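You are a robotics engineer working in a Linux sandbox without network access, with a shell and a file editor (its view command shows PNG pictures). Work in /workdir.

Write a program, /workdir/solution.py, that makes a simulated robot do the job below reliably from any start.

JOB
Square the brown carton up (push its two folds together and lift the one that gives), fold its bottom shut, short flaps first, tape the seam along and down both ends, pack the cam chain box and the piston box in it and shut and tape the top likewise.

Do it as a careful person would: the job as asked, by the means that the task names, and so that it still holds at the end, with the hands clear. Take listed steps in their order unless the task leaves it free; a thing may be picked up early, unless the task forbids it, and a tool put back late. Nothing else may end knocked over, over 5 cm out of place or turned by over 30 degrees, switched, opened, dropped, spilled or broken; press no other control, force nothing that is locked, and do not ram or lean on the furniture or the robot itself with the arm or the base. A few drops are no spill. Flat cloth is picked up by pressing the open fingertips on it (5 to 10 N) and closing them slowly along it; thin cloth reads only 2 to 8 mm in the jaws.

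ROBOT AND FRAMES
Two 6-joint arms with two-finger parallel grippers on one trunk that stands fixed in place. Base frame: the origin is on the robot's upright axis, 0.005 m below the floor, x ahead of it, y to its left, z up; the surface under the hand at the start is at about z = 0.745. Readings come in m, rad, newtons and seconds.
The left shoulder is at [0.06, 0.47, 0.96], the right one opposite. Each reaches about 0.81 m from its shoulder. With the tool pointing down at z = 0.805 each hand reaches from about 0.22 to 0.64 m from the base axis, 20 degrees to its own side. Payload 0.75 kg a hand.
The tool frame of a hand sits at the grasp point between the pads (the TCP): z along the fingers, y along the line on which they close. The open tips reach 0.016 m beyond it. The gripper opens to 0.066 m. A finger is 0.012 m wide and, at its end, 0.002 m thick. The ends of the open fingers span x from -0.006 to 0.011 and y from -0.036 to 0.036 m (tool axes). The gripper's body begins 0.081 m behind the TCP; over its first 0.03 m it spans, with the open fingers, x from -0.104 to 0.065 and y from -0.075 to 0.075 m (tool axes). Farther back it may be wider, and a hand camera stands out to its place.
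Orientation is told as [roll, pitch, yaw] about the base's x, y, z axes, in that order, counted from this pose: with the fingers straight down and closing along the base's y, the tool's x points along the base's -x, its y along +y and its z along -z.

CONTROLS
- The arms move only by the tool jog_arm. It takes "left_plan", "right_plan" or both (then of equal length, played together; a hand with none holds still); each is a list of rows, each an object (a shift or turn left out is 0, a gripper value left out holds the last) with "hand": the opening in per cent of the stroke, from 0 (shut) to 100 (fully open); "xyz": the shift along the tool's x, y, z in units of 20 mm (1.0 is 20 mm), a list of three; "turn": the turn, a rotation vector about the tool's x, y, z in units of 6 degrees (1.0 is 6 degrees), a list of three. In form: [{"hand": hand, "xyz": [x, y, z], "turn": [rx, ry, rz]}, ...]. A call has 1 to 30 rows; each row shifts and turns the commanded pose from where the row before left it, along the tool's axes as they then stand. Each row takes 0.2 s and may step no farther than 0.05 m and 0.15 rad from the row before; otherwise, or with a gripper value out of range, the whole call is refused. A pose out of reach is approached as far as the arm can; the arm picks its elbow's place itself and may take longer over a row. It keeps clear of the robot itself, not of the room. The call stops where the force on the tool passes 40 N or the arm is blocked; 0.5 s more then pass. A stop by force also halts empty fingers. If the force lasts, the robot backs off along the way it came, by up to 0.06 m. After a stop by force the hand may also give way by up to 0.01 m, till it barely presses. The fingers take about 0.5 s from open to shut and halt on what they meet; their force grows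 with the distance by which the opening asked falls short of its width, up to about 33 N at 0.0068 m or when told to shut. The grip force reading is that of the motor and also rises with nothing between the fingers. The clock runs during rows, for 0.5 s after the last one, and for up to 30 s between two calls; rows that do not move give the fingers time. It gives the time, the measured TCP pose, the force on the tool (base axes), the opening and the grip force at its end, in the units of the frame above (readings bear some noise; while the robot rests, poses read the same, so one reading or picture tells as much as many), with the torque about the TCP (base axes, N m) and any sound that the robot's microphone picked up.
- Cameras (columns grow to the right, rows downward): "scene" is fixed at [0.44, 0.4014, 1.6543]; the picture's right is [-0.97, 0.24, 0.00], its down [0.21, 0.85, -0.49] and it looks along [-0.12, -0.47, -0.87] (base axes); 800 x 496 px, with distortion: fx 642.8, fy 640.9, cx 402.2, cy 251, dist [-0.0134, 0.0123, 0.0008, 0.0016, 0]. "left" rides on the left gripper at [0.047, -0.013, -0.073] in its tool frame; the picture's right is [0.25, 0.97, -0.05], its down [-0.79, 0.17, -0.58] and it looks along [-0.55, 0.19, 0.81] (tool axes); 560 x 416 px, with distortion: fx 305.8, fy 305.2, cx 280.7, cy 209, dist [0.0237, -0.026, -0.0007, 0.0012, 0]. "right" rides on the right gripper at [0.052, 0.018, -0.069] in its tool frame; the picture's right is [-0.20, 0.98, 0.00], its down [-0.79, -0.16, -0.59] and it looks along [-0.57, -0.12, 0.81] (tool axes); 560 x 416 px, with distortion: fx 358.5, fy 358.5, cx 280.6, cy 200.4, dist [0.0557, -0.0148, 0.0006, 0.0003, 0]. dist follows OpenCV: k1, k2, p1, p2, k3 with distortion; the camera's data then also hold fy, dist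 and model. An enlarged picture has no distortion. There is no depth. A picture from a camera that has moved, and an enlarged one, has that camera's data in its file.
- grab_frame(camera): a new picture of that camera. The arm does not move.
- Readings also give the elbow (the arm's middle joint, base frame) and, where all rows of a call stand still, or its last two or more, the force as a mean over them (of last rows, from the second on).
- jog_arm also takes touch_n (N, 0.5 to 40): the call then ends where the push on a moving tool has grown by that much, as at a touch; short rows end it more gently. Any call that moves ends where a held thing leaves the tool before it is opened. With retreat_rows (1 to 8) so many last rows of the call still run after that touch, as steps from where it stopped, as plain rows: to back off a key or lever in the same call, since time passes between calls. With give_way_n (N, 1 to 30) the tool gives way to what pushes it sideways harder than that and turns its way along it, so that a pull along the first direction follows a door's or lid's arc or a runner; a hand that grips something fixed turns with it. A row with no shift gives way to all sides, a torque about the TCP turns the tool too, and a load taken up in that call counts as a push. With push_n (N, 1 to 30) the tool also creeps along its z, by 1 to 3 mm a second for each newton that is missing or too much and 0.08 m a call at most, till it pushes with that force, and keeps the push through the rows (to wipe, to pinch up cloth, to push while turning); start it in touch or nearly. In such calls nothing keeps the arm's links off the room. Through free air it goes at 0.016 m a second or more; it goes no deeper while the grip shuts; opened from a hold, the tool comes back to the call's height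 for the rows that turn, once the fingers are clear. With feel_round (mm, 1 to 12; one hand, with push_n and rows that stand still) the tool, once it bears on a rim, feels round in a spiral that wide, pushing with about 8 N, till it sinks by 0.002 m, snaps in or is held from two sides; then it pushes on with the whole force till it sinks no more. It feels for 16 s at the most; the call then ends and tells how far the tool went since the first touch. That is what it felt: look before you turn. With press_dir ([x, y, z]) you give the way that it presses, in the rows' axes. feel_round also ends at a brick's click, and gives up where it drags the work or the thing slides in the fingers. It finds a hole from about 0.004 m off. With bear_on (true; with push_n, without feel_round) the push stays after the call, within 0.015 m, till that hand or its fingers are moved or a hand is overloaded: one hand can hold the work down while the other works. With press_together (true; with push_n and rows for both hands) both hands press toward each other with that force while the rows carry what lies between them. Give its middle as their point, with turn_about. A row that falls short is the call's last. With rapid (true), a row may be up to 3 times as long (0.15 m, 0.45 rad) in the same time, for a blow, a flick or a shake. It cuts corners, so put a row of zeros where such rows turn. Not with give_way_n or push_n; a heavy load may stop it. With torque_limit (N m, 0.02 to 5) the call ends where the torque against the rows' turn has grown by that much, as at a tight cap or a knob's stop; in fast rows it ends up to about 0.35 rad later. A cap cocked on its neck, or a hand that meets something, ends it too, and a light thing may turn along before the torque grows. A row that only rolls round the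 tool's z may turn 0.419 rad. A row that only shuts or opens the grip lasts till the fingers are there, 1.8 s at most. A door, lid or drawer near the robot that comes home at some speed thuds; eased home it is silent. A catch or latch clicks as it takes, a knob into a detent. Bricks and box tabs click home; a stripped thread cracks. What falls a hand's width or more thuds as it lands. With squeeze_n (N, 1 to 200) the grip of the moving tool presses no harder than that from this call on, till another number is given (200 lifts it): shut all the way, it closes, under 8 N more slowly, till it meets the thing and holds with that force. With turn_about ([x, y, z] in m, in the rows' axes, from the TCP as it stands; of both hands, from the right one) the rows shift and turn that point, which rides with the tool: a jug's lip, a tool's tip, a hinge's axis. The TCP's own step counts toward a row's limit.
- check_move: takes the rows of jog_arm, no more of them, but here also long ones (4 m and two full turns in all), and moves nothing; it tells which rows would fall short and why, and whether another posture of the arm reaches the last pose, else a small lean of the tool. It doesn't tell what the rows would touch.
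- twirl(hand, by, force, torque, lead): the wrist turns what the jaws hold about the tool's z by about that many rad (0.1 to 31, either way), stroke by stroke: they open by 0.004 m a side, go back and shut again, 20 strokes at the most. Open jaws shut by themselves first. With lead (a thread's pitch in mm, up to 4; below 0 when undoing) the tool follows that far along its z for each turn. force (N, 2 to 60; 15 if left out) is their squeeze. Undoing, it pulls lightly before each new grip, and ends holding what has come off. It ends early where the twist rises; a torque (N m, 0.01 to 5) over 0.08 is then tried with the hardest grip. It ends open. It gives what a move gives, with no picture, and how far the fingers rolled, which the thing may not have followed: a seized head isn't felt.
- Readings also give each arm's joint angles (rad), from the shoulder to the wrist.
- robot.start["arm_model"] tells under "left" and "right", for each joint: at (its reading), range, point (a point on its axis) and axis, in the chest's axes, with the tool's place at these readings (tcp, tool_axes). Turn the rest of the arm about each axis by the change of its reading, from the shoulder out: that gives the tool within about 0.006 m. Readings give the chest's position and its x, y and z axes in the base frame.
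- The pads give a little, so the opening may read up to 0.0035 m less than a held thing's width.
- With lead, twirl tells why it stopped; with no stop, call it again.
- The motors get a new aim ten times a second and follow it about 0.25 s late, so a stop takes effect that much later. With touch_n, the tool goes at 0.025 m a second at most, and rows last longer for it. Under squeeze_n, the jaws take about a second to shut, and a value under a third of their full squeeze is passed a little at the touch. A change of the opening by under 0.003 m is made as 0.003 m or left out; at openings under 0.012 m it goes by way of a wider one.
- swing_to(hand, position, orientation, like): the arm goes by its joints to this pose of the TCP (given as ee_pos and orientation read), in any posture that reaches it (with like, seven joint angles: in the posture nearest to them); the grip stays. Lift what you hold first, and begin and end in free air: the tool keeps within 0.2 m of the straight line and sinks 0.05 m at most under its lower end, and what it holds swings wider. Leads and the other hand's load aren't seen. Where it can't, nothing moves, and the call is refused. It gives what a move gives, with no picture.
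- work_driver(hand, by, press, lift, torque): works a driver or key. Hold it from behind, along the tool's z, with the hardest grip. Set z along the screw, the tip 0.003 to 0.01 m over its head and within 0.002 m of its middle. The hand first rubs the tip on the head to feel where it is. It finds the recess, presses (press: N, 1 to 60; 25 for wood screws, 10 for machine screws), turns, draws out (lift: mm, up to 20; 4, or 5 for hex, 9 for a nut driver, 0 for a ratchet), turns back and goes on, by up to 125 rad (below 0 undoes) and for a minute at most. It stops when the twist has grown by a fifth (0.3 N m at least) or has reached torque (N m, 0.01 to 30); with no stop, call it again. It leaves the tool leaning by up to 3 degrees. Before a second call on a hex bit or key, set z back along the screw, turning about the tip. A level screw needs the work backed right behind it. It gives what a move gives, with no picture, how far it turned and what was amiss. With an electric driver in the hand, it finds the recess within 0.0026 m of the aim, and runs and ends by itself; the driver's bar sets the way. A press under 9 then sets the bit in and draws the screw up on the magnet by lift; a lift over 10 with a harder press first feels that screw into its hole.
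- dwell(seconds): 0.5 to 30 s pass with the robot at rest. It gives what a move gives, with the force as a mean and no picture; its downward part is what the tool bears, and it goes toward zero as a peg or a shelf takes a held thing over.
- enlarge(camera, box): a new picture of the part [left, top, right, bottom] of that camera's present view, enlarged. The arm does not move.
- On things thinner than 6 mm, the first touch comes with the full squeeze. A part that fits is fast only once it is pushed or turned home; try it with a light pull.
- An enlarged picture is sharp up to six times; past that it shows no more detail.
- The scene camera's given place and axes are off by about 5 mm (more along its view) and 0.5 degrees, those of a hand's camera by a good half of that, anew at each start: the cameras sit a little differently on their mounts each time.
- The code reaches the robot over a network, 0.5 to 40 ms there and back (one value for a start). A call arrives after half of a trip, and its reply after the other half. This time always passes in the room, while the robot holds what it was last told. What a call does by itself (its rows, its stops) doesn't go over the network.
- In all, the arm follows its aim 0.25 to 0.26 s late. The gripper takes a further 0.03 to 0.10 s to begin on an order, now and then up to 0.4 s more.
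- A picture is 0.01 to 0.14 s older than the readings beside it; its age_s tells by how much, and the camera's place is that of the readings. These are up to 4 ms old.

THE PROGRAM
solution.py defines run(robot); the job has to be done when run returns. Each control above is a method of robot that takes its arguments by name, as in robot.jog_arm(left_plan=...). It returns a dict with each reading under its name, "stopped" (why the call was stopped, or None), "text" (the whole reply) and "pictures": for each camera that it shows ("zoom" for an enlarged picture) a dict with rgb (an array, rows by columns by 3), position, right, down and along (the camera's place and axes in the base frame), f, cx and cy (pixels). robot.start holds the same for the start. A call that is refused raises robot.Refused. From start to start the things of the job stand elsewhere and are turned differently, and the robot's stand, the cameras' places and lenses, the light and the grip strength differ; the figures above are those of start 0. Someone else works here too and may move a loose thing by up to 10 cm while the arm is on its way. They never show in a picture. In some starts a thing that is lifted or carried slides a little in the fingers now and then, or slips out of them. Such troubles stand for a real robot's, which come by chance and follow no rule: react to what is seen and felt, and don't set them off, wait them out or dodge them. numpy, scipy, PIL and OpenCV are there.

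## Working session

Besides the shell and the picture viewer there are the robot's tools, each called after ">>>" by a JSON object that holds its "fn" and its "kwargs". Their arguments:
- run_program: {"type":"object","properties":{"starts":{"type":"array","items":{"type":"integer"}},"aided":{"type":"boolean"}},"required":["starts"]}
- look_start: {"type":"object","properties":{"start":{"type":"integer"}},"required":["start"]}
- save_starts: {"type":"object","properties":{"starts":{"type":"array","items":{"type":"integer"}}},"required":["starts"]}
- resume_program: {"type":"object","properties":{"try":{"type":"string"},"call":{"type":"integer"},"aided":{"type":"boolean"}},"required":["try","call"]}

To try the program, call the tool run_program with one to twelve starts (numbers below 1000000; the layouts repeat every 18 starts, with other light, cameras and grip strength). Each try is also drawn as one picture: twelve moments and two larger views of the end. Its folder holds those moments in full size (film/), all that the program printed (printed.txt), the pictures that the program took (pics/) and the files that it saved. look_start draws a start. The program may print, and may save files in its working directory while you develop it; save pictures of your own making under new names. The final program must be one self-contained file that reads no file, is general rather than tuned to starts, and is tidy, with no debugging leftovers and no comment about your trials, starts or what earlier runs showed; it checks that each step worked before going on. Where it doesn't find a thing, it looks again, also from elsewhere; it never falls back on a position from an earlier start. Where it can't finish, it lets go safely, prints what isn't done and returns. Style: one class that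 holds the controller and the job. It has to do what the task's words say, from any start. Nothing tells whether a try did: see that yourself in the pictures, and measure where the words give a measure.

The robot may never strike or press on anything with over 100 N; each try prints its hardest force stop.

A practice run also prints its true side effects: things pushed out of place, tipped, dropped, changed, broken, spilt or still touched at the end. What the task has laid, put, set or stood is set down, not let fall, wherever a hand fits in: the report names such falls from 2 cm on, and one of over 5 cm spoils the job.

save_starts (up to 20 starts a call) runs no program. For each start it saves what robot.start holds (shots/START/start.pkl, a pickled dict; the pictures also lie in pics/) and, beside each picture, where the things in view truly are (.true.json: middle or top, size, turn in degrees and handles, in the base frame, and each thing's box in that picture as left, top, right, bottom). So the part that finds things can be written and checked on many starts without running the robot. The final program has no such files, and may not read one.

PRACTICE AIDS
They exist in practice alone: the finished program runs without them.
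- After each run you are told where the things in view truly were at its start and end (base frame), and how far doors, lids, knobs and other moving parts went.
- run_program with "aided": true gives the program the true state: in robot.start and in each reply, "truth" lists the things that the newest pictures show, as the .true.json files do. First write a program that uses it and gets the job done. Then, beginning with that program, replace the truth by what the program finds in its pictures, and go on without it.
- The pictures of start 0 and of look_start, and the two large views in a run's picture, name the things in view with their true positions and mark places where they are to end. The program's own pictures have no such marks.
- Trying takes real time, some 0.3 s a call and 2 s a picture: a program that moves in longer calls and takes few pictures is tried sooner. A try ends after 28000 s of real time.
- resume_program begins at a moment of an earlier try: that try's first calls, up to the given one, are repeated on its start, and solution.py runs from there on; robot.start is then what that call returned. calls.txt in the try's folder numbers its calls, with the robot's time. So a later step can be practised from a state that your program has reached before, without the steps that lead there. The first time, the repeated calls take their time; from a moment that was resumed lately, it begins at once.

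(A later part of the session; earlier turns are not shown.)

```bash
cd /workdir && sed -n 330,621p parts/30_job.py
```

```text
        along = {"left": -0.01, "right": 0.005}
        ways = {hand: [self.on_flap(-SIDE[hand] * v, 0.05 * Z + SIDE[hand] * 0.087 * v + along[hand] * u, angle, 0.06, rotation[hand])
                       for angle in (-35, *np.linspace(-10, 91, 8))] for hand in HANDS}
        self.travel("left", ways["left"], grip=0)
        self.travel("right", ways["right"], grip=100)
        self.confirm("carton", HANDS)
        self.move(ways, step=0.007)
        self.dwell(25)
        astride = frame(toward(-Z, toward(u, -v, 25), 45), -Z)
        self.move_to("left", *ways["left"][-2:3:-1], step=0.01)
        self.move_to("left", self.on_lid(-0.085, 0.04, 0.09, astride))
        self.move_to("left", self.on_lid(-0.085, 0.015, 0.075, astride), grip=100, step=0.005)
        self.move_to("left", self.on_lid(-0.085, 0, 0.03, astride), self.on_lid(-0.085, 0, -0.018, astride), step=0.006)
        self.move_by("right", 0.05 * Z - 0.03 * v + 0.02 * u)
        self.folds[0] = 90
        self.place_carton(self.middle, u)
        views = self.look("right", self.middle + 0.2 * u - 0.16 * v + 0.3 * Z, self.middle) + [self.snap("left"), self.snap("scene")]
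        if not self.note("carton", views) or self.folds[0, ::2].min() < 80:
            raise RuntimeError("the long flaps are not down")

    # ------------------------------------------------------------------------------ tape
    def gun_rotation(self, ahead, lean):
        """The hand's rotation with the gun nose down, its handle leaning so many degrees ahead."""
        return frame(np.cross(Z, ahead), toward(-Z, -ahead, lean)) @ self.gun_in_hand[1].T

    def gun_way(self, block):
        """The hand's way from the lying gun's handle till it stands on its nose; lifted level it would turn in the jaws."""
        middle, axes, _ = block
        tcp = middle + axes @ GUN_GRIP
        aside = unit(level(tcp - SHOULDER["right"])) * (8 * DEG + self.offset["right"][3])  # spares the forearm's stop
        grasp = tcp, rot(aside) @ axes @ GUN_IN_TOOL
        inside = (rot(Y * (aside @ axes[:, 1])) @ GUN_IN_TOOL).T
        self.gun_in_hand = -inside @ GUN_GRIP, inside
        toe = inside @ (GUN_TOE - GUN_GRIP)
        pivot = level(tcp + grasp[1] @ toe) + (self.table + 0.002) * Z
        upright = pivot, self.gun_rotation(rot(Z * 130 * DEG) @ unit(level(pivot - SHOULDER["right"])), 35)
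        return [grasp] + [(pivot - rotation @ toe, rotation) for _, rotation in between(grasp, upright, 10)]

    def take_gun(self):
        self.find("gun", hands=("right",))
        way_home, way = self.gun_way(self.gun_home), self.gun_way(self.blocks["gun"])
        inside = self.gun_in_hand[1]
        self.travel("right", [shifted(way[0], 0.08 * Z), *way], grip=80, wrist=-1)
        self.move_to("right", shifted(way[0], 0.043 * Z))
        self.confirm("gun", ["right"])
        self.ease_down("right", way[0])
        self.grip("right", 0)
        if abs(self.opening("right") - 2 * HANDLE_HALF[1]) > 0.005:
            self.grip("right", 100)
            raise RuntimeError("the fingers missed the gun's handle")
        del self.blocks["gun"]
        self.carried["right"] = "gun", self.gun_home, way_home
        self.move_to("right", *way[1:])
        self.load["right"] = 0.26, inside @ (0.02 * X - GUN_GRIP)
        cover = [(ROLL, 0.06), (ROLLER, 0.03), (vec(0.09, -0.03, 0), 0.035), (GUN_GRIP - 0.05 * X, 0.025), (GUN_GRIP - 0.09 * X, 0.025)]
        self.held["right"] = np.array([[*inside @ (place - GUN_GRIP), radius] for place, radius in cover])
        self.move_by("right", 0.08 * Z)

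    def put_gun_back(self):
        way = self.carried["right"][2][::-1]
        self.travel("right", [shifted(way[0], 0.08 * Z), *way], wrist=-1)
        self.move_to("right", way[0], step=0.01)
        self.load["right"] = 0, np.zeros(3)
        self.move_to("right", *way[1:])
        self.release("right")
        self.move_by("right", 0.08 * Z)

    def roller_in_hand(self):
        return self.gun_in_hand[0] + self.gun_in_hand[1] @ ROLLER

    def rolling(self, along, down, facing, lean, force=0, gap=0):
        """The pose with the gun's roller pressing with this force on the carton's outline along the seam.

        The point lies so far along u from the middle and down from the lid. The surface there faces so many
        degrees from up toward -u, the way that the gun goes.
        """
        normal, point, inside = toward(Z, -self.u, facing), self.roller_in_hand(), self.gun_in_hand[1]
        # If the gun has swerved away from the wrist, the hand makes up for only a part, lest the arm straighten.
        rotation = self.gun_rotation(-self.u, lean) @ rot(-Y * 0.6 * max(inside[2, 0], 0))
        if facing == 90 and lean > 50:  # the wrist is drawn in to spare the shoulder and, low down, lifted clear of the deck
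            rotation = rot(-self.u * np.interp(self.middle[2], (0.783, 0.825), (12, 0)) * DEG) @ rotation @ rot(-Y * 3 * DEG)
        gap += ROLLER_RADIUS + 0.5 * TAPE_HALF * abs(normal @ rotation @ inside[:, 2])
        roller = self.middle + along * self.u + (HALF_HEIGHT - down) * Z + gap * normal
        return pressing(self.base["right"], (roller - rotation @ point, rotation), -force * normal, point)

    def dab(self, place, force):
        """Presses the roller on an end, at a place as rolling takes it, and gives how far down it landed.

        The dab slants downward, since friction then helps the grip. By its miss the next one's aim is corrected.
        """
        along, down, facing, lean = place
        self.sounds = ""
        self.move_to("right", shifted(self.rolling(along, down - 0.006, facing, lean, gap=0.006), -self.miss),
                     shifted(self.rolling(*place, force), -self.miss), step=0.004, turn=0.03)
        self.find_grip()
        position, rotation = self.pose("right")
        miss = position + rotation @ self.roller_in_hand() - self.middle - (HALF_HEIGHT - down) * Z
        self.move_to("right", shifted(self.rolling(*place, gap=0.008), -self.miss), step=0.006)
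        self.miss = np.clip(self.miss + 0.5 * (miss - (miss @ self.u) * self.u), -0.015, 0.015)
        return down - miss[2]

    def dab_end(self, side, lean):
        """Sticks the tape on the far end (side 1) from below or on the near end (-1) from above. Tells whether any stuck.

        Each place is dabbed ever harder till the tape is heard, except by the edge, where it may lie already.
        """
        self.miss, least, most, stuck = -0.005 * Z, 3.5, 7.5, []
        for down in (0.051, 0.031, 0.012)[::side]:
            for force in np.arange(least, most, 0.5)[:None if down > 0.02 else 1]:
                if any(abs(depth - down) < 0.0075 for depth in stuck):
                    break
                depth = self.dab((side * HALF_LENGTH, min(down, 0.049), -side * 90, lean), force)
                if "rip" in self.sounds:
                    least, most, stuck = force, force + 2, stuck + [depth]
        return bool(stuck)

    def roll_on(self, *places):
        """Rolls the tape on along the lid, and presses again where it is not heard to run off."""
        for along in places:
            self.sounds = ""
            for force in (5, 6, 7, 8):
                self.move_to("right", self.rolling(along, 0, 0, 8, force), step=0.004)
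                if "rip" in self.sounds:
                    break
                self.move_to("right", self.rolling(along, 0, 0, 8, gap=0.006), step=0.004)
                self.find_grip()
            else:
                raise RuntimeError("the tape does not stick to the lid")

    def tape_seam(self):
        """Runs the tape up the far end, along the seam and down the near end, and cuts it there."""
        u, v, end, rolling = self.u, self.v, HALF_LENGTH, self.rolling
        # On the ends the gun lies as flat as the room allows: the grip can then press it hardest.
        far, near = np.interp(self.bench_x, BENCH_X, (-40, -56)), np.interp(self.middle[2], (0.783, 0.83), (64, 73))
        self.travel("right", [rolling(end, 0, -60, -30, gap=0.04), rolling(end, 0.04, -90, far, gap=0.012), rolling(0, 0, 0, 0),
                              rolling(-end, 0.04, 90, near, gap=0.012)], wrist=-1)
        self.find_grip()
        self.move_to("right", rolling(end, 0.025, -90, far, gap=0.015), step=0.012)
        if not self.dab_end(1, far):
            raise RuntimeError("the tape does not stick to the far end")
        self.move_to("right", rolling(end, 0, -55, -28, gap=0.012), rolling(end, 0, -20, 0, gap=0.014), step=0.008)
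        self.find_grip()
        self.move_to("right", rolling(end - 0.012, 0, 0, 8, gap=0.006), rolling(end - 0.012, 0, 0, 8, 5), step=0.004, turn=0.03)
        self.find_grip()
        self.roll_on(0.078, 0.044, 0.012)
        beside = frame(0.55 * u - 0.55 * v - 0.63 * Z, -Z)
        self.move_by("left", 0.05 * Z)
        self.move_to("left", shifted(self.aim("left"), 0.11 * v - 0.02 * u), self.on_lid(-0.04, 0.12, 0.035, beside), grip=0)
        self.roll_on(-0.022, -0.055)
        hold = self.on_lid(0.04, 0.058, 0, beside)
        self.move_to("left", shifted(hold, 0.025 * Z))
        self.move_to("left", hold, pressing(self.base["left"], hold, -11 * Z), step=0.006)
        self.roll_on(-0.085, 0.009 - end)
        self.move_to("right", rolling(0.01 - end, 0, 0, 10, gap=0.006), rolling(-end, 0, 30, 35, gap=0.014),
                     rolling(-end, 0, 60, near - 4, gap=0.014), step=0.008)
        self.find_grip()
        self.dab_end(-1, near)
        self.sounds = ""
        self.move_to("right", rolling(-end, 0.03, 90, 42, gap=0.008), step=0.008, turn=0.03)
        for lean in range(39, 23, -3):
            self.find_grip()
            self.move_to("right", rolling(-end, 0.038, 90, lean, 3), step=0.004, turn=0.03)
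            if "snap" in self.sounds:
                break
        self.move_to("right", rolling(-end, 0.035, 90, lean, gap=0.025), rolling(-end, 0, 70, 30, gap=0.06), step=0.008)
        self.move_to("left", hold, shifted(hold, 0.035 * Z), step=0.012)

    def shut_and_tape(self):
        self.fold_long_flaps()
        self.take_gun()
        self.tape_seam()
        if not self.attempt(self.put_gun_back):
            self.clear_hands()
        views = self.find("carton")
        for hand in HANDS:
            end = self.middle - SIDE[hand] * HALF_LENGTH * self.u + 0.04 * Z
            views += self.look(hand, end - 0.15 * SIDE[hand] * self.u - 0.04 * self.v + 0.24 * Z, end)
        if (self.tape_shows(views) < 0.1).any():
            raise RuntimeError("the tape does not run all along the seam and down both ends")
        self.taped.add(self.posture)
        self.folds[0] = 90
        self.place_carton(self.middle, self.u)

    # ------------------------------------------------------------------------------ the job
    def stages(self):
        """The job's stages in their order, each a list of steps: its preparations and last its aim.

        A step is what it is called, whether it is done, and what does it.
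        """
        def placing(place, slack):
            return "placing the carton", lambda: self.is_at(*place(), slack), lambda: self.shift_carton(*place())

        def turning(what, posture):
            return what, lambda: self.posture == posture, lambda: self.quarter_turn(posture)

        def parking(name):
            return f"setting the {name} aside", lambda: self.is_aside(self.blocks[name]), lambda: self.park_box(name)

        def packing(name, lean):
            yield f"fetching the {name}", lambda: self.is_at_hand(self.blocks[name]), lambda: self.park_box(name)
            yield f"packing the {name}", lambda: name in self.packed, lambda: self.pack(name, lean)

        def folding(side):
            return f"folding the {side}'s short flaps", lambda: self.folds[0, 1::2].min() > 82, self.fold_short_flaps

        def taping(side):
            return f"shutting and taping the {side}", lambda: side + " up" in self.taped, self.shut_and_tape

        flat = "placing the flat carton", lambda: self.corner > 5 or self.is_at(self.open_place(), -90 * DEG, 0.02), self.drag_flat
        return [[("finding the things", lambda: self.bench_x is not None, self.survey)],
                [parking("piston box"), parking("cam chain box"), flat, ("squaring the carton up", lambda: self.corner > 70, self.square_up)],
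                [turning("standing it bottom up", "bottom up")],
                [folding("bottom")],
                [folding("bottom"), placing(self.work_place, 0.012), taping("bottom")],
                [placing(self.turn_place, 0.025), turning("laying it on its side", "lying")],
                [turning("standing it top up", "top up")],
                [placing(self.work_place, 0.009), *packing("cam chain box", 20)],
                [placing(self.work_place, 0.015), *packing("piston box", -16)],
                [folding("top")],
                [folding("top"), placing(self.work_place, 0.015), taping("top")]]

    def withdraw(self, hand):
        """Backs the hand off the carton or whatever else it is close to."""
        for _ in range(3):
            position, rotation = self.aim(hand)
            if not self.load[hand][0] or (position - self.middle) @ self.u > -HALF_LENGTH:
                break
            upright = self.gun_rotation(-self.u, 25)  # lifted as it lies at the near end, the gun would overstretch the arm
            position = position + (rotation - upright) @ self.roller_in_hand() + 0.015 * (Z - self.u)
            if self.attempt(self.move_to, hand, (position, upright), step=0.008, turn=0.05):
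                break
        position, rotation = self.aim(hand)
        inside = self.posture != "lying" and self.is_over_carton(position)
        back = 0.04 * Z if inside else 0.02 * unit(level(position - self.middle)) if hand in self.carried else -0.035 * rotation[:, 2]
        for shift in (back, *[0.04 * Z] * 5):
            balls = self.arm_balls(hand, self.goal[hand])
            if min(block_distance(balls, block).min() for block in self.blocks.values()) > 0.02 or not self.attempt(self.move_by, hand, shift):
                return

    def set_down(self, hand):
        """Puts what the hand holds back where it was taken."""
        name, _, way = self.carried[hand]
        if self.opening(hand) < 0.01:
            self.release(hand)
        elif name == "gun":
            self.put_gun_back()
        else:
            self.travel(hand, way)
            self.move_to(hand, way[1], step=0.012)
            self.release(hand)
            self.move_to(hand, way[0])

    def clear_hands(self):
        """Leaves the hands empty and out of the way."""
        self.dwell(1)
        self.anchor()
        if self.middle is not None:
            self.withdraw("right")
            self.withdraw("left")
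        for hand in ("left", "right") * 2:
            if hand not in self.carried or self.attempt(self.set_down, hand):
                self.attempt(self.rest, hand)

    def attempt(self, action, *arguments, **options):
        """Runs an action and tells whether it went through."""
        try:
            action(*arguments, **options)
        except (RuntimeError, self.robot.Refused) as trouble:
            print(f"Trouble: {trouble}.")
            return False
        return True

    def work_through(self, steps):
        """Does a stage, starting again from what is seen after any trouble. Tells whether its aim was reached."""
        tries, reached = [0] * len(steps), steps[-1][1]
        while not reached() and tries[-1] < TRIES and not self.carried:
            due = next(k for k, (_, done, _) in enumerate(steps) if tries[k] < TRIES and not done())
            tries[due] += 1
            if not self.attempt(steps[due][2]):
                self.clear_hands()
                if self.bench_x is not None and not any(self.attempt(self.find, "carton") for _ in range(2)):
                    return False
        return reached()

    def run(self):
        left_over = [steps[-1][0] for steps in itertools.dropwhile(self.work_through, self.stages())]
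        self.clear_hands()
        print("Not done: " + "; ".join(left_over) + "." if left_over else "The carton is packed and taped.")


def run(robot):
    CartonPacker(robot).run()
```

```bash
cd /workdir && cat parts/00_head.py
```

```text
"""Squares up a flat carton, shuts and tapes its bottom, packs two boxes and shuts and tapes its top.

Lengths are in metres. A pose is a pair (position, rotation matrix) in the base frame. The carton's
level axes are u (along its seam, toward the robot's right) and v (across it, away from the robot).
A step that fails raises RuntimeError.
"""
import functools
import itertools
from types import SimpleNamespace

import cv2
import numpy as np
from scipy import sparse
from scipy.spatial.transform import Rotation

X, Y, Z = np.eye(3)
DEG = np.pi / 180
ORIGIN = np.zeros(3), np.eye(3)

# The robot
HANDS = ("left", "right")
SIDE = {"left": 1, "right": -1}
OTHER = {"left": "right", "right": "left"}
SHOULDER = {hand: np.array([0.06, 0.47 * SIDE[hand], 0.96]) for hand in HANDS}
DRAWN_BASE = {hand: (SHOULDER[hand], np.eye(3)) for hand in HANDS}  # as the readings have it
JOINT_SIGN = {"left": np.array([-1, 1, 1, -1, 1, -1]), "right": np.ones(6)}
JOINT_LOW = np.array([-3.054, -1.815, 0.035, -3.054, -1.8326, -3.054])
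JOINT_HIGH = np.array([3.054, 1.2217, 3.1067, 3.054, 2.199, 3.054])
UPPER_ARM = np.array([0.0595, 0, 0.3])
FOREARM = 0.3
WRIST_TO_TCP = 0.1997
EASY_REACH = 0.55  # from the shoulder to the wrist
JOINT_FRICTION = np.array([3.6, 10.8, 5.9, 3.5, 4.8, 5]) * 1e-3  # rad by which an unloaded joint stops short
LOAD_FRICTION = 0.2  # the share of its load that a joint loses to friction
JOINT_SAG = np.array([0, 3.5, 1.95, 9.7, 5.7, 8.6]) * 1e-3  # rad per N m of the arm's own weight
JOINT_STIFFNESS = np.array([123, 135, 200, 30, 68, 25])  # N m per rad
TOOL_DOWN = np.diag([-1.0, 1, -1])
FINGERTIP = np.array([0.003, 0, 0.016])
FINGER_ROOM = np.array([0, 0.02, 0.1])  # what the open fingers need round a box
FINGER_CORNERS = np.array([(-5, -1, 18), (10, -1, 18), (-5, 4, 18), (10, 4, 18),
                           (-31, -2, -56), (29, -2, -56), (-31, 20, -56), (29, 20, -56)]) * 1e-3
DECK = (np.array([0, 0, 0.81]), np.eye(3), np.array([0.185, 0.6, 0.025]))

# What the self-calibration expects: the spread of the joints' offsets, of their play, of the arms' bases and the cameras' mounts
OFFSET_SPREAD = np.array([15, 12, 8, 50, 15, 30]) * 1e-3
PLAY_SPREAD = np.array([1, 1, 1.5, 3, 2, 3]) * 1e-3
BASE_SPREAD = np.repeat((0.0015, 0.004), 3)
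MOUNT_SPREAD = {"left": (0.003, 0.005), "right": (0.003, 0.005), "scene": (0.01, 0.01)}
SURVEY = {  # a camera's place, its roll in degrees and the sign of the wrist's bend: postures that tell the offsets apart
    "left": [(0.4, 0.1, 1.05, -90, 1), (0.2, 0.1, 0.95, 180, 1), (0.4, 0, 1.15, 90, 1), (0.2, 0.4, 1.05, 90, 1),
             (0.3, 0.3, 1.05, 90, 1), (0.3, 0.3, 1.05, -90, -1), (0.3, 0.3, 1.3, -90, -1)],
    "right": [(0.2, 0.1, 1.05, -90, 1), (0.4, -0.3, 1.15, 180, 1), (0.4, -0.4, 1.05, 180, 1), (0.2, -0.6, 0.95, 180, 1),
              (0.4, -0.4, 1.15, 0, 1), (0.2, 0.1, 1.05, -90, -1), (0.4, -0.4, 1.15, 0, -1)]}

TRIES = 4  # of each stage of the job
FOUND = 0.5  # the share of a thing's outline that must lie on edges in the pictures

# The carton, measured from the middle of its walls
HALF_LENGTH, HALF_WIDTH, HALF_HEIGHT = 0.1235, 0.0885, 0.0535
LONG_WALL, SHORT_WALL, FLAP = 0.24, 0.17, 0.086
CARD, FLAP_REACH = 0.0035, 0.137
HINGES = 0.0505, 0.047  # of the long flaps and of the short ones
BENCH_X = 0.34, 0.395  # how far ahead of the robot it is shut, at least and at most
OUTERMOST = np.array([  # for each of the two: how far the carton and the hands reach out from there, and how high
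    [(156, -422, 151), (190, -350, 120), (212, -300, 78), (145, -270, 0), (145, 0, 0), (145, 190, 0), (193, 193, 137)],
    [(188, -409, 93), (287, -367, 187), (231, -279, 50), (145, -270, 0), (145, 0, 0), (145, 190, 0), (193, 193, 137)]]) * 1e-3
MIDDLE_HEIGHT = {"lying": HALF_WIDTH, "bottom up": FLAP_REACH, "top up": HALF_HEIGHT}

# The tape gun, in its own axes: x from the handle to the nose, z up from the plate that it lies on
GUN_HALF = np.array([0.1535, 0.0625, 0.029])
GUN_GRIP = np.array([-0.048, -0.0175, -0.003])
GUN_TOE = np.array([0.146, -0.058, -0.029])
GUN_IN_TOOL = np.diag([1.0, -1, -1])
ROLL = np.array([0.0365, 0.009, 0])
ROLLER = np.array([0.1412, -0.0505, 0])
ROLL_RADIUS, HUB_RADIUS, ROLLER_RADIUS, TAPE_HALF = 0.054, 0.0377, 0.012, 0.024
HANDLE, HANDLE_HALF = np.array([-0.088, -0.0175, -0.001]), np.array([0.0655, 0.011, 0.017])

# The other things: the boxes' sizes and colours, and the half sizes of the leaflet's face and how far it leans back
BOXES = {"cam chain box": (np.array([0.106, 0.05, 0.027]), "red"), "piston box": (np.array([0.072, 0.052, 0.05]), "blue")}
LEAFLET_HALF, LEAFLET_LEAN = np.array([0.001, 0.21, 0.15]), 30


# ---------------------------------------------------------------------------------- geometry
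def vec(*values):
    return np.array(values, float)


def norm(a):
    return np.linalg.norm(a, axis=-1)


def unit(a):
    return a / np.linalg.norm(a, axis=-1, keepdims=True)


def rot(vector):
    """The rotation matrix of a rotation vector."""
    return cv2.Rodrigues(np.asarray(vector, float))[0]


def rotvec(matrix):
    return Rotation.from_matrix(matrix).as_rotvec()


def wrap(angle):
    return (angle + np.pi) % (2 * np.pi) - np.pi


def level(a):
    return a * vec(1, 1, 0)


def heading(a):
    return np.arctan2(a[1], a[0])


def toward(a, b, degrees):
    """The direction a, turned by so many degrees toward the direction b at right angles to it."""
    return a * np.cos(degrees * DEG) + b * np.sin(degrees * DEG)


def frame(z, x):
    """The rotation with this z axis whose x axis is nearest to x."""
    z = unit(z)
    y = unit(np.cross(z, x))
    return np.column_stack([np.cross(y, z), y, z])


def tip_at(point, rotation):
    """The tool pose that has the fingertips at this point."""
    return point - rotation @ FINGERTIP, rotation


def composed(outer, inner):
    """A pose that is given in the axes of another, in the axes in which that one is given."""
    return outer[0] + outer[1] @ inner[0], outer[1] @ inner[1]


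def nudged(pose, change):
    """The pose after a shift along its own axes and a turn about them, given as six numbers."""
    return composed(pose, (change[:3], rot(change[3:6])))


def shifted(pose, shift):
    return pose[0] + shift, pose[1]


def between(a, b, count):
    """So many evenly spaced poses after a, the last one being b."""
    turn = rotvec(b[1] @ a[1].T)
    return [(a[0] + (b[0] - a[0]) * t, rot(turn * t) @ a[1]) for t in np.arange(1, count + 1) / count]


def steps_between(a, b, step, turn):
    return int(max(norm(b[0] - a[0]) / step, norm(rotvec(b[1] @ a[1].T)) / turn) - 1e-6) + 1


def block_distance(balls, block):
    """How far each ball (x, y, z, radius) is from a block (middle, rotation, half sizes)."""
    middle, rotation, half = block
    out = abs((balls[:, :3] - middle) @ rotation) - half
    return norm(np.maximum(out, 0)) + np.minimum(out.max(1), 0) - balls[:, 3]


def distance(points, block):
    """How far the nearest of the points is from a block."""
    return block_distance(np.c_[points, np.zeros(len(points))], block).min()


# ---------------------------------------------------------------------------------- arm model
def chain(base, q):
    """The tool's pose, and a point and the axis of every joint, for an arm whose shoulder has the pose base."""
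    shoulder, turn = base[0], base[1] @ rot(Z * q[0])
    upper = turn @ rot(Y * q[1])
    elbow = shoulder + upper @ UPPER_ARM
    fore = upper @ rot(Y * q[2])
    wrist = elbow + FOREARM * fore[:, 2]
    rolled = fore @ rot(Z * q[3])
    tool = rolled @ rot(Y * q[4]) @ rot(Z * q[5])
    points = np.array([shoulder, shoulder, elbow, wrist, wrist, wrist])
    axes = np.array([turn[:, 2], turn[:, 1], turn[:, 1], fore[:, 2], rolled[:, 1], tool[:, 2]])
    return (wrist + WRIST_TO_TCP * tool[:, 2], tool), points, axes


def forward(base, q):
    return chain(base, q)[0]


def jacobian(base, q):
    (tcp, _), points, axes = chain(base, q)
    return np.hstack([np.cross(axes, tcp - points), axes]).T


def inverse(base, pose):
    """The joint angles that give this pose with the elbow up: one set for each way of the wrist."""
    wrist = (pose[0] - WRIST_TO_TCP * pose[1][:, 2] - base[0]) @ base[1]
    upper, crook = norm(UPPER_ARM), np.arctan2(UPPER_ARM[0], UPPER_ARM[2])
    cosine = (wrist @ wrist - upper ** 2 - FOREARM ** 2) / (2 * upper * FOREARM)
    if abs(cosine) > 0.99:
        return []
    bend = np.arccos(cosine)
    q1, q3 = heading(wrist), bend + crook
    q2 = np.arctan2(norm(wrist[:2]), wrist[2]) - np.arctan2(FOREARM * np.sin(bend), upper + FOREARM * cosine) - crook
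    rest = (base[1] @ rot(Z * q1) @ rot(Y * (q2 + q3))).T @ pose[1]
    q4, q5, q6 = heading(rest[:, 2]), np.arccos(np.clip(rest[2, 2], -1, 1)), np.arctan2(rest[2, 1], -rest[2, 0])
    return [vec(q1, q2, q3, q4, q5, q6), vec(q1, q2, q3, wrap(q4 + np.pi), -q5, wrap(q6 + np.pi))]


def weight_torque(base, q):
    """The torque that the arm's own weight puts on each joint."""
    (_, tool), points, axes = chain(base, q)
    shoulder, elbow, wrist = points[1:4]
    masses = vec(0, 0.8, 0.32, 0.41, 0.115, 0.6)
    places = np.array([shoulder, shoulder + 0.69 * (elbow - shoulder), elbow + 0.35 * (wrist - elbow),
                       elbow + 0.84 * (wrist - elbow), wrist + 0.047 * tool[:, 2], wrist + tool @ vec(-0.025, 0, 0.11)])
    moments = np.array([masses[j:] @ (places[j:] - points[j]) for j in range(6)])
    return (axes * np.cross(moments, -9.81 * Z)).sum(1)


def pressing(base, pose, force, point=FINGERTIP):
    """The aim with which the soft arm, held at this pose, presses with this force at a point of the tool."""
    give = np.zeros(6)
    for q in inverse(base, pose)[:1]:
        slope = jacobian(base, q)
        give = slope @ (slope.T @ np.r_[force, np.cross(pose[1] @ point, force)] / JOINT_STIFFNESS)
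    return pose[0] + give[:3], rot(give[3:]) @ pose[1]


def gripper_balls(opening):
    """Balls (x, y, z, radius) in the tool's axes that cover the gripper and its cameras."""
    finger = [(-0.001, 0.001, 0.014, 0.002), (0.007, 0.001, 0.014, 0.002), (-0.003, 0.002, 0.003, 0.005),
              (0.007, 0.002, 0.003, 0.005), (-0.007, 0.004, -0.012, 0.007), (0.008, 0.004, -0.012, 0.007),
              (-0.013, 0.006, -0.03, 0.009), (0.011, 0.006, -0.03, 0.009), (-0.019, 0.009, -0.052, 0.012),
              (0.017, 0.009, -0.052, 0.012), (0, 0.009, -0.07, 0.02)]
    balls = [(x, side * (opening / 2 + y), z, r) for side in (-1, 1) for x, y, z, r in finger]
    balls += [(x, y, -0.096, 0.016) for x in (-0.008, 0.008) for y in np.linspace(-0.062, 0.062, 7)]
    balls += [(-0.02, 0, -0.108, 0.031), (-0.094, 0, -0.112, 0.031), (-0.06, 0, -0.125, 0.016),
              (0.05, -0.012, -0.071, 0.016), (0.05, 0.012, -0.071, 0.016), (0, 0, -0.15, 0.032), (0, 0, -0.2, 0.04)]
    return np.array(balls)
```

```bash
cd /workdir && cat parts/10_motion.py; cat launcher.py; cat dev.py; cat sm.sh; cat build.sh
```

```text
class CartonPacker:
    """The controller of both arms, their cameras, and the job."""

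    def __init__(self, robot):
        self.robot = robot
        self.reply = robot.start
        self.sounds = ""
        self.offset = {hand: np.zeros(6) for hand in HANDS}  # true joint angles less their readings
        self.base = dict(DRAWN_BASE)  # the true poses of the shoulders
        self.goal = {hand: self.joints(hand) for hand in HANDS}  # where the joints are meant to be
        self.trend = {hand: np.zeros(6) for hand in HANDS}  # which way each joint last went
        self.command = {hand: self.read_pose(hand) for hand in HANDS}
        self.load = {hand: (0, np.zeros(3)) for hand in HANDS}  # mass held and its place in the tool's axes
        self.held = {hand: np.zeros((0, 4)) for hand in HANDS}  # balls that cover what is held
        self.carried = {}  # for a hand that holds a thing: its name, where it was and the way that it was taken
        self.blocks = {"deck": DECK}  # what the arms keep clear of
        self.random = np.random.default_rng(0)
        self.table = self.taken = None  # its height, and points on it where nothing can be set down
        self.packed, self.taped = set(), set()
        self.bench_x = None  # how far ahead of the robot the carton is worked on
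        self.middle = self.u = self.v = self.posture = None  # the carton
        self.corner = 2  # the angle between its walls, in degrees
        self.folds = np.zeros((2, 4))  # how far its flaps are folded: first the end that faces up or the robot
        self.doubts = []  # other states (posture, corner, folds) that a step may have left it in
        self.gun_home = self.gun_in_hand = None
        self.miss = np.zeros(3)  # how far the roller lands from where it is aimed
        self.mount = {}  # each camera's pose on what carries it
        for camera, picture in robot.start["pictures"].items():
            position, rotation = self.read_pose(camera) if camera in HANDS else ORIGIN
            self.mount[camera] = (picture["position"] - position) @ rotation, rotation.T @ frame(vec(*picture["along"]), picture["right"])

    # ------------------------------------------------------------------------------ readings
    def listen(self, reply):
        self.sounds += " ".join(line for line in reply["text"].splitlines() if "heard" in line)
        return reply

    def take_reply(self, reply):
        self.reply = self.listen(reply)

    def read_pose(self, hand):
        rotation = Rotation.from_euler("xyz", self.reply[hand + "_orientation"]).as_matrix() @ TOOL_DOWN
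        return np.array(self.reply[hand + "_ee_pos"]), rotation

    def joints(self, hand):
        """The true joint angles; their rounded readings are refined by the finer reading of the pose."""
        q = np.delete(self.reply[hand + "_joint angles"], 2) * JOINT_SIGN[hand]
        read, model, slope = self.read_pose(hand), forward(DRAWN_BASE[hand], q), jacobian(DRAWN_BASE[hand], q)
        error = np.r_[read[0] - model[0], rotvec(read[1] @ model[1].T)]
        return q + np.linalg.solve(slope.T @ slope + 1e-3 * np.eye(6), slope.T @ error) + self.offset[hand]

    def pose(self, hand):
        return forward(self.base[hand], self.joints(hand))

    def aim(self, hand):
        return forward(self.base[hand], self.goal[hand])

    def tip(self, hand):
        position, rotation = self.pose(hand)
        return position + rotation @ FINGERTIP

    def lag(self, hand):
        """How far the hand is held off its aim."""
        return self.pose(hand)[0] - self.aim(hand)[0]

    def force(self, hand):
        return norm(self.reply[hand + "_wrist_force"])

    def opening(self, hand):
        return self.reply[hand + "_opening"]

    # ------------------------------------------------------------------------------ motion
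    def order(self, hand, q):
        """The joint angles to ask for so that the arm comes to rest at q in spite of friction and weight."""
        self.trend[hand] = np.clip(self.trend[hand] + (q - self.goal[hand]) / 0.001, -1, 1)
        self.goal[hand] = q
        mass, place = self.load[hand]
        weight = -9.81 * mass * Z
        own = weight_torque(self.base[hand], q)
        carried = jacobian(self.base[hand], q).T @ np.r_[weight, np.cross(forward(self.base[hand], q)[1] @ place, weight)]
        friction = JOINT_FRICTION + LOAD_FRICTION * abs(own + carried) / JOINT_STIFFNESS
        return q - self.offset[hand] + friction * self.trend[hand] - JOINT_SAG * own - carried / JOINT_STIFFNESS

    def swing(self, hand, q):
        """Goes to q by the joints. This also fixes the commanded pose that later rows count from."""
        before = self.goal[hand]
        asked = self.order(hand, q)
        position, rotation = forward(DRAWN_BASE[hand], asked)
        try:
            reply = self.robot.swing_to(
                hand=hand, position=position.tolist(), like=np.insert(asked * JOINT_SIGN[hand], 2, 0).tolist(),
                orientation=Rotation.from_matrix(rotation @ TOOL_DOWN).as_euler("xyz").tolist())
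        except self.robot.Refused:
            self.goal[hand] = before
            return False
        self.command[hand] = position, rotation
        self.take_reply(reply)
        return not reply["stopped"]

    def anchor(self, hands=HANDS):
        """Makes the place where the hands are their aim."""
        for hand in hands:
            self.goal[hand], self.trend[hand] = self.joints(hand), np.zeros(6)
            self.command[hand] = self.read_pose(hand)
            self.swing(hand, self.goal[hand])

    def play(self, paths, grip=None):
        """Runs the hands together along equally long lists of joint angles."""
        rows = {hand: [] for hand in paths}
        for stage in zip(*paths.values()):
            targets = {hand: forward(DRAWN_BASE[hand], self.order(hand, q)) for hand, q in zip(paths, stage)}
            count = max(steps_between(self.command[hand], targets[hand], 0.048, 0.145) for hand in paths)
            for hand in paths:
                for position, rotation in between(self.command[hand], targets[hand], count):
                    last, axes = self.command[hand]
                    rows[hand].append({"xyz": (axes.T @ (position - last) / 0.02).tolist(),
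                                       "turn": (rotvec(axes.T @ rotation) / (6 * DEG)).tolist()})
                    self.command[hand] = position, rotation
        if grip is not None:
            for plan in rows.values():
                plan[0]["hand"] = grip
        short = set()
        for first in range(0, max(map(len, rows.values())), 30):
            self.take_reply(self.robot.jog_arm(**{hand + "_plan": rows[hand][first:first + 30] for hand in paths}))
            reason = self.reply["stopped"]
            if reason:
                self.anchor()
                raise RuntimeError(f"a move was stopped ({reason})")
            short |= {hand for hand in paths if f"{hand} hand out of reach" in self.reply["text"]}
        for hand in sorted(short):  # later rows would count from where these fell short
            self.swing(hand, self.goal[hand])

    def postures(self, hand, pose):
        """The sets of joint angles within the joints' ranges that give this pose."""
        low, high = JOINT_LOW + self.offset[hand] + 0.02, JOINT_HIGH + self.offset[hand] - 0.02
        return [q for q in inverse(self.base[hand], pose) if (q > low).all() and (q < high).all()]

    def follow(self, hand, q, poses):
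        """The joint angles that lead from q through closely spaced poses, or None if there are none."""
        path = []
        for pose in poses:
            near = [option for option in self.postures(hand, pose) if abs(option - q).max() < 0.8]
            if not near:
                return None
            q = near[0]
            path.append(q)
        return path

    def entries(self, hand, way):
        """The postures at the first of these poses from which the hand can go on through all of them."""
        poses = [pose for a, b in zip(way, way[1:]) for pose in between(a, b, steps_between(a, b, 0.02, 0.1))]
        return [q for q in self.postures(hand, way[0]) if self.follow(hand, q, poses) is not None]

    def best_way(self, hand, ways):
        """The first of these ways that the hand can go without stretching its arm, else the one that stretches it least.

        The joints' friction makes a stretched arm trip its force stop. Gives None if the hand can go none.
        """
        def stretch(way):
            return max(EASY_REACH, *(norm(position - WRIST_TO_TCP * rotation[:, 2] - SHOULDER[hand]) for position, rotation in way))

        return next((way for way in sorted(ways, key=stretch) if self.entries(hand, way)), None)

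    def move(self, ways, step=0.02, turn=0.1, grip=None):
        """Moves one hand or both along straight lines through equally long lists of poses."""
        poses = {hand: [self.aim(hand)] for hand in ways}
        for stage in zip(*ways.values()):
            count = max(steps_between(poses[hand][-1], pose, step, turn) for hand, pose in zip(ways, stage))
            for hand, pose in zip(ways, stage):
                poses[hand] += between(poses[hand][-1], pose, count)
        paths = {hand: self.follow(hand, self.goal[hand], poses[hand][1:]) for hand in ways}
        if any(path is None for path in paths.values()):
            raise RuntimeError("a move leads out of reach")
        self.play(paths, grip)

    def move_to(self, hand, *poses, **how):
        self.move({hand: poses}, **how)

    def move_by(self, hand, shift, **how):
        self.move_to(hand, shifted(self.aim(hand), shift), **how)

    def press_down(self, hands, lag, most=0.034):
        """Lowers the hands till each presses firmly or is held back by so much by what it rests on."""
        firm = {hand: min(self.reply[hand + "_wrist_force"][2] + 7, 18) for hand in hands}
        held = {hand: self.lag(hand)[2] + lag for hand in hands}
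        for _ in range(int(most / 0.002)):
            free = [hand for hand in hands if self.lag(hand)[2] < held[hand] and self.reply[hand + "_wrist_force"][2] < firm[hand]]
            if not free:
                return
            self.move({hand: [shifted(self.aim(hand), -0.002 * Z)] for hand in free})
        raise RuntimeError("there is nothing under the fingers")

    def ease_down(self, hand, pose):
        """Lowers the hand bit by bit, and stops if it lands on anything too soon."""
        for step in between(self.aim(hand), pose, steps_between(self.aim(hand), pose, 0.012, 0.1)):
            self.move_to(hand, step)
            if self.lag(hand)[2] > 0.008:
                raise RuntimeError(f"the {hand} hand has landed on something")

    def grip(self, hand, percent, squeeze=200):
        self.take_reply(self.robot.jog_arm(**{hand + "_plan": [{"hand": percent}] + [{}] * 5}, squeeze_n=squeeze))

    def dwell(self, seconds):
        self.take_reply(self.robot.dwell(seconds=seconds))

    # ------------------------------------------------------------------------------ paths through free air
    def arm_balls(self, hand, q):
        """Balls that cover what is held, the gripper and, in the last seven, the forearm."""
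        (position, rotation), points, _ = chain(self.base[hand], q)
        tool = np.vstack([self.held[hand], gripper_balls(self.opening(hand))])
        forearm = points[2] + np.outer(np.linspace(0, 0.85, 7), points[3] - points[2])
        return np.vstack([np.c_[position + tool[:, :3] @ rotation.T, tool[:, 3]], np.c_[forearm, np.full(7, 0.04)]])

    def clearances(self, hand, q, other_arm):
        """The arm's distance from each block, from the other arm and from its own column and forearm."""
        balls = self.arm_balls(hand, q)
        tool = balls[:-7]
        gaps = [block_distance(balls, block).min() for block in self.blocks.values()]
        for mine, theirs in ((balls, other_arm), (tool[:-2], balls[-7:-1])):
            gaps.append((norm(mine[:, None, :3] - theirs[:, :3]) - mine[:, None, 3] - theirs[:, 3]).min())
        gaps.append((norm(level(tool[:, :3] - SHOULDER[hand])) - tool[:, 3]).min() - 0.07)
        return np.array(gaps)

    def plan(self, hand, end, margin=0.025):
        """Joint angles between which straight moves lead to the end without touching anything, or None."""
        start, other_arm = self.goal[hand], self.arm_balls(OTHER[hand], self.goal[OTHER[hand]])
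        ends = [(q, self.clearances(hand, q, other_arm)) for q in (start, end)]

        def free(q):  # near an end that is itself close to something, less than the margin will do
            needed = np.min([gaps - 0.004 + 0.03 * abs(q - near).max() for near, gaps in ends], axis=0)
            return (self.clearances(hand, q, other_arm) >= np.minimum(needed, margin)).all()

        def linked(a, b):
            shares = self.random.permutation(np.linspace(0, 1, int(abs(b - a).max() / 0.05) + 2))
            return all(free(a + (b - a) * share) for share in shares)

        def raised(q, spread):
            q = q - vec(0, 0.3, 0.1, 0, 0, 0) * self.random.uniform(0, 2) + self.random.normal(0, spread, 6)
            return np.clip(q, JOINT_LOW + vec(0.2, 0.2, 0.5, 0.2, 0.2, 0.2), JOINT_HIGH - 0.2)

        if linked(start, end):
            return [end]
        for spread in np.linspace(0.05, 0.8, 400):
            a, b = raised(start, spread), raised(end, spread)
            if free(a) and free(b) and linked(start, a) and linked(b, end) and linked(a, b):
                return [a, end] if linked(a, end) else [b, end] if linked(start, b) else [a, b, end]
        return None

    def travel(self, hand, way, grip=None, wrist=0):
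        """Goes through free air to the first pose of a way; wrist, if given, is the sign of the wrist's bend."""
        options = [q for q in self.entries(hand, way) if q[4] * wrist >= 0]
        options.sort(key=lambda q: abs(q - self.goal[hand]).sum() + 0.3 * abs(q[3:]).sum())
        corners = next(filter(None, (self.plan(hand, q) for q in options)), None)
        if corners is None:
            raise RuntimeError(f"the {hand} hand has no way to {way[0][0].round(2)}")
        path = [self.goal[hand]]
        for corner in corners:
            for q in np.linspace(path[-1], corner, int(abs(corner - path[-1]).max()) + 2)[1:]:
                if q[4] * path[-1][4] < 0 or min(abs(q[4]), abs(path[-1][4])) < 0.2:  # rows can't cross a straight wrist
                    self.play({hand: path[1:]})
                    self.swing(hand, q)
                    path = [self.goal[hand]]
                change = abs(q - path[-1])
                path += list(np.linspace(path[-1], q, int(np.ceil(max(change[:3].sum() / 0.09, change[3:].sum() / 0.13))) + 1)[1:])
        self.play({hand: path[1:]})
        if norm(self.lag(hand)) > 0.006 or abs(self.joints(hand) - self.goal[hand]).max() > 0.04:
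            self.swing(hand, self.goal[hand])
        if abs(self.joints(hand) - self.goal[hand]).max() > 0.06:
            self.anchor([hand])
            raise RuntimeError(f"the {hand} hand did not get where it should")
        if grip is not None:
            self.grip(hand, grip)

import sys; sys.path.insert(0,'/workdir')
from dev import *
def run(robot): start(robot,giveup=6).run()
"""Dev subclass: truth, logs, resume."""
import sys,os,glob,pickle,traceback,copy,time,re
from final import *
import final
np.set_printoptions(precision=4,suppress=True,linewidth=200)
A=vec; D=DEG
fm=lambda v,n=0:'('+' '.join(f'{x:.{n}f}' for x in v).replace('-0 ','0 ')+')'
def loadall(f):
    f=open(f,'rb'); o=[]
    while True:
        try: o.append(pickle.load(f))
        except EOFError: return o
def true_carton(TT):
    L,Rr=TT['brown carton left wall'],TT['brown carton right wall']; l,r=A(*L['centre']),A(*Rr['centre'])
    return (l+r)/2,unit(r-l),-unit(A(*L['axis'])),min(L['time'],Rr['time'])
def tblock(t): return A(*t['centre']),rot(Z*t['yaw']*D),A(*t['size'])/2
def stack(): return [f.name for f in traceback.extract_stack()]
LOCAL=('robot','reply','DRY','n','stop','verbose','giveup','fails','skip')
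class Spy:
    def __init__(s,robot,c): s._r,s._c=robot,c; s.start,s.Refused=robot.start,robot.Refused
    def __getattr__(s,n):
        def f(**k): r=getattr(s._r,n)(**k); s._c.jot(r); return r
        return f
class Stop(Exception): pass
class Dev(CartonPacker):
    stage=0; sub=(); skip=(); gauge=np.zeros(3); prev={}; inmove=False; snd=''; verbose=(); stop=None; giveup=3; fails=0; line=''
    def __init__(s,robot,**opt):
        sys.stdout=open('log.txt','w',buffering=1); s.DRY='dry' in os.getcwd(); s.start=int(os.getcwd().split('start')[-1]); s.TT={}; s.n=0; s.low={}
        if s.DRY: robot.c=s
        if robot.start['time_s']==0: s.pics0=robot.start['pictures']; super().__init__(Spy(robot,s)); s.jot(robot.start)
        elif s.DRY: super().__init__(robot); s.__dict__.update(robot.state); s.skip=s.sub
        else:
            for d in sorted(glob.glob(f'/workdir/runs/*start{s.start}/marks.pkl'))[::-1]:
                m=[t for t in loadall(d) if abs(robot.start['time_s']-t['reply']['time_s'])<3 and max(abs(A(*robot.start[h+'_ee_pos'])-t['reply'][h+'_ee_pos']).max() for h in HANDS)<.006]
                if m: break
            else: raise KeyError('no state')
            sp=Spy(robot,s); sp.start=dict(robot.start,pictures=pickle.load(open(d.replace('marks','start'),'rb'))); super().__init__(sp); s.__dict__.update(m[-1]); s.skip=s.sub; print('from',d.split('/')[-2])
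        s.__dict__.pop('pics0',0); pickle.dump(s.robot.start['pictures'],open('start.pkl','wb')); s.__dict__.update(opt)
    def jot(s,r):
        for t in r.get('truth',[]): s.TT[t['name']]=dict(t,time=r.get('time_s',s.reply['time_s']))
    def listen(s,r): s.snd+=''.join(l for l in r['text'].splitlines() if 'heard' in l); return super().listen(r)
    def take_reply(s,r):
        super().take_reply(r)
        if s.DRY: s.sounds+='rip snap'
        for h,why,m,a in re.findall(r'(left|right) hand out of reach.*?\(row \d+: (.*?); short by ([\d.]+) m and ([\d.]+)',r['text']):
            f=[f for f in traceback.extract_stack() if 'final' in f.filename and f.name[:4] not in('move','play','take','trav','<lam')][-1]; s.line+=f' SHORT:{h[0]}:{f.name}{f.lineno}:{why.split()[-1]}:{float(m)*1e3:.0f}:{float(a):.2f}'
    def T(s,name): return next((t for n,t in s.TT.items() if n.endswith(name)),None)
    def dump(s): return dict({k:copy.deepcopy(v) for k,v in s.__dict__.items() if k not in LOCAL},reply={a:b for a,b in s.reply.items() if a not in('pictures','truth')})
    def heard(s): o=s.snd.replace('heard:','').replace(' ','').replace('rip','r').replace(',',''); s.snd=''; return o
    def mark(s,tag):
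        s.dwell(.5); low=' '.join(f'{k}:{v*1e3:.0f}' for k,v in s.low.items() if v<.006); s.low={}
        pickle.dump(s.dump(),open('marks.pkl','ab'))
        print('MARK',tag,f"@{s.reply['time_s']}@",s.change(),s.line,s.heard(),low and 'LOW '+low); s.line=''
        if tag==s.stop: raise Stop
    def state(s):
        if s.DRY or 'brown carton right wall' not in s.TT or 'brown carton left wall' not in s.TT: return ''
        g=lambda n:(lambda t:f"{t['now']:.0f}" if t else '-')(s.TT.get('brown carton '+n))
        return f"w{g('left wall')} "+' '.join(k[0]+'['+' '.join(g(f'{n} {k} flap') for n in ('left','right','front','back'))+']' for k in ('bottom','top'))
    def change(s):
        a=re.findall(r'w\S+|.\[.*?\]',s.state().replace('-0 ','0 ').replace('-0]','0]')); o=[x for x in a if x not in getattr(s,'was',[])]; s.was=a; return ' '.join(o)
    def show(s,tag='',hands=HANDS):
        if not s.DRY: print(' ',tag,' '.join(h[0]+fm(s.lag(h)@np.c_[s.u,s.v,Z]*1e3)+fm(s.reply[h+'_wrist_force'])+'N' for h in hands),s.change(),s.heard())
    def play(s,paths,grip=None):
        for st in zip(*paths.values()) if s.DRY else ():
            q=dict(s.goal,**dict(zip(paths,st)))
            for h in paths:
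                dq=q[h]-s.prev.get(h,q[h]); s.prev[h]=q[h]; (tcp,R),pts,ax=chain(s.base[h],q[h]); G=weight_torque(s.base[h],q[h])+jacobian(s.base[h],q[h]).T@A(0,0,-9.81*s.load[h][0],0,0,0)
                tau=np.clip(dq/.001,-1,1)*(A(.4,1.3,1.25,.1,.3,.1)+.19*abs(G))*(1-.22*np.sign(dq*G)); k=f'{h[0]}.F'+'tm'[s.inmove]
                if dq[2]<0 or q[h][2]>1.3: s.low[k]=min(s.low.get(k,9),(40-norm(np.linalg.solve(np.hstack([np.cross(ax,pts[3]-pts),ax])[:3,:3],tau[:3])))/1e3)
                for k,g in zip([*s.blocks,'arm','fore','column'],s.clearances(h,q[h],s.arm_balls(OTHER[h],q[OTHER[h]]))):
                    if k not in ('carton','table','left clutter') and not(k in('gun',*BOXES) and {'take_gun','put_gun_back','pick_box','park_box'}&set(stack())): k=h[0]+'.'+k.split()[0]; s.low[k]=min(s.low.get(k,9),g)
        super().play(paths,grip)
    def move(s,ways,**kw):
        s.inmove=True
        try: super().move(ways,**kw)
        finally: s.inmove=False
        if set(s.verbose)&set(stack()):
            f=[f for f in traceback.extract_stack() if not f.name.startswith('move')][-1]; s.show(f'{f.lineno}'+(s.gun_state() if s.load['right'][0] and not s.DRY else ''),tuple(ways))
    def travel(s,h,way,**kw):
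        if s.DRY and not s.entries(h,way):
            for p in way[::1+len(way)//8]: sys.stderr.write(f"{fm(p[0]*1e3)} {norm(p[0]-.2*p[1][:,2]-SHOULDER[h]):.3f} {' '.join(fm(q[3:]/D) for q in inverse(s.base[h],p))}\n")
        super().travel(h,way,**kw)
    def pic(s,v,name):
        if not s.DRY: cv2.imwrite(f'v{s.n:02d}_{name}.png',v.rgb[...,::-1]); s.n+=1
    def view_from(s,cam,picture):
        v=super().view_from(cam,picture)
        if not s.DRY and picture is not s.robot.start['pictures']['scene']:
            pickle.dump((dict(vars(v),**{k:cv2.imencode('.png',getattr(v,k),(16,1))[1] for k in ('rgb','filled','clear')}),s.dump(),stack()[-12:]),open('views.pkl','ab'))
        return v
    def true_pose(s,name):
        if name!='carton': t=s.T(name); return t and (A(*t['centre']),t['yaw']*D)
        if 'brown carton right wall' in s.TT and 'brown carton left wall' in s.TT: m,u,_,_=true_carton(s.TT); return m,heading(u)
    def err(s,name):
        t=s.true_pose(name); m,a=(s.middle,heading(s.u)) if name=='carton' else (s.blocks[name][0],heading(s.blocks[name][1][:,0]))
        return fm([*(m-t[0]-s.gauge)*1e3,wrap(2*(a-t[1]))/2/D]) if t else ''
    def match(s,name,*a,**k):
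        r=super().match(name,*a,**k); s.line+=f' {name[:3]}{r[1]*100:.0f}'; return r
    def note(s,name,*a,**k):
        ok=super().note(name,*a,**k)
        if ok: s.line+=s.err(name)+(fm([s.corner,*s.folds[0]]) if name=='carton' and s.corner>5 else '')
        return ok
    def take_stock(s,*a):
        t=time.process_time(); super().take_stock(*a); s.line+=f' x{s.bench_x*1e3:.0f} z{s.table*1e3:.0f} {time.process_time()-t:.0f}s'
        if s.true_pose('carton'): s.gauge=s.middle-s.true_pose('carton')[0]
    def note_grip(s,V):
        f=super().note_grip(V); H=s.gun_in_hand; s.line+=f' {f*100:.0f}'+s.gun_state()+s.heard()
        if s.T('gun'):
            T=s.true_grasp(); e=H[0]+H[1]@ROLLER-T[0]-T[1]@ROLLER
            if abs(e).max()>.007: s.line+='E'+fm(e*1e3)
        return f
    def tape_shows(s,V): r=super().tape_shows(V); s.line+=' tape'+fm(r*100); return r
    def attempt(s,action,*a,**kw):
        def f():
            try: action(*a,**kw)
            except (RuntimeError,s.robot.Refused) as e:
                if 'withdraw' in stack() and 'reach' in str(e): raise
                if s.DRY: raise Exception(e) from e
                print('FAIL',[f'{f.name}:{f.lineno}' for f in traceback.extract_tb(e.__traceback__) if 'final' in f.filename and f.name[:4] not in('move','<lam')],s.line,end=' '); s.line=''; s.middle is None or s.show(); s.fails+=1
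                s.pic(s.snap('scene'),'fail')
                if s.fails>=s.giveup: print(e); s.pic(s.snap('left'),'l'); s.pic(s.snap('right'),'r'); raise Stop
                raise
        return super().attempt(f)
    def stages(s):
        def wrapped(i,action,tag):
            def f(): s.carried.update(s.stash); s.stash={}; s.stage=i; s.sub=s.skip; action(); s.sub=s.skip=(); s.mark(tag)
            return f
        return [[(w,d,wrapped(i,a,NAMES[i] if a==S[-1][2] else w.split()[0])) for w,d,a in S] for i,S in enumerate(super().stages())][s.stage:]
    def run(s):
        s.stash,s.carried=s.carried,{}
        try: super().run(); s.mark('end')
        except Stop: pass
    def true_grasp(s):
        G=s.T('gun'); p,R=s.pose('right'); g=(A(*G['centre'])+s.gauge-p)@R; d=(A(*G['centre'])-G['handles'][0])@R; z=unit(np.cross(d,-Y)); x=rot(z*-np.arctan2(.0175,.094))@unit(d)
        return g,np.column_stack([x,np.cross(z,x),z])
    def gun_state(s):
        G=s.T('gun')
        if not G: return ''
        p,R=s.pose('right'); c,Rg=composed((p,R),s.true_grasp()); m,u,t,_=true_carton(s.TT); u=unit(level(u)); r=c+Rg@ROLLER-m-s.gauge; dd=(A(*G['centre'])-G['handles'][0])@R
        d,w=np.arctan2(-dd[1],np.hypot(dd[0],dd[2]))/D-10.5,np.arctan2(dd[2],dd[0])/D
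        return fm(A(r@u,r@np.cross(Z,u),r[2]-HALF_HEIGHT)*1e3)+(f'd{d:.0f}s{w:.0f}' if max(abs(d),abs(w))>5 else '')
NAMES='survey square up1 short1 tape1 side up2 packC packP short2 tape2'.split()
def substep(n):
    def f(s,*a):
        if n in s.skip: s.skip=tuple(x for x in s.skip if x!=n); return
        getattr(CartonPacker,n)(s,*a)
        if 'clear_hands' not in stack(): s.sub+=(n,); s.mark(n)
    setattr(Dev,n,f)
for n in ('open_folds','fold_long_flaps','take_gun','tape_seam','put_gun_back'): substep(n)
class Dry(Dev):
    """kinematics only"""
    def press_down(s,*a,**k): pass
    def find_grip(s): pass
    def tip(s,h): return super().tip('left')+.408*s.u if h=='right' and sys._getframe(1).f_code.co_name=='open_folds' and 'angle' in sys._getframe(1).f_locals else super().tip(h)
    def confirm(s,*a): pass
    def note(s,*a,**k): return True
    def is_packed(s,n): s.views_of('carton'); s.flip=not getattr(s,'flip',0); return not s.flip
    def tape_shows(s,V): return np.ones(1)
    def look(s,h,*a):
        r=super().look(h,*a)
        if not r: s.low['nolook.'+h[0]]=0
        return r
    def view_from(s,*a): return None
    def close_up(s,*a): return None
    def opening(s,h): return {'pick_box':.051,'take_gun':.022}.get(sys._getframe(1).f_code.co_name) or (h in s.carried and (.022 if h=='right' else .051)) or super().opening(h)
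def start(robot,cls=Dev,**opt): return (Dry if 'dry' in os.getcwd() else cls)(robot,**opt)
#!/bin/bash
# summary of a dev run: troubles and weakest tape readings
for d in /workdir/runs/$1_start*; do echo "== ${d##*start} $(grep -o "tape([^)]*)" $d/log.txt | awk '{print $13,$14,$15,$16}' | tr '\n' ' ')"; grep -v "^MARK\|packed and taped" $d/log.txt | cut -c1-${2:-230}; done
#!/bin/bash
cd /workdir; cat parts/*.py > final.py
```

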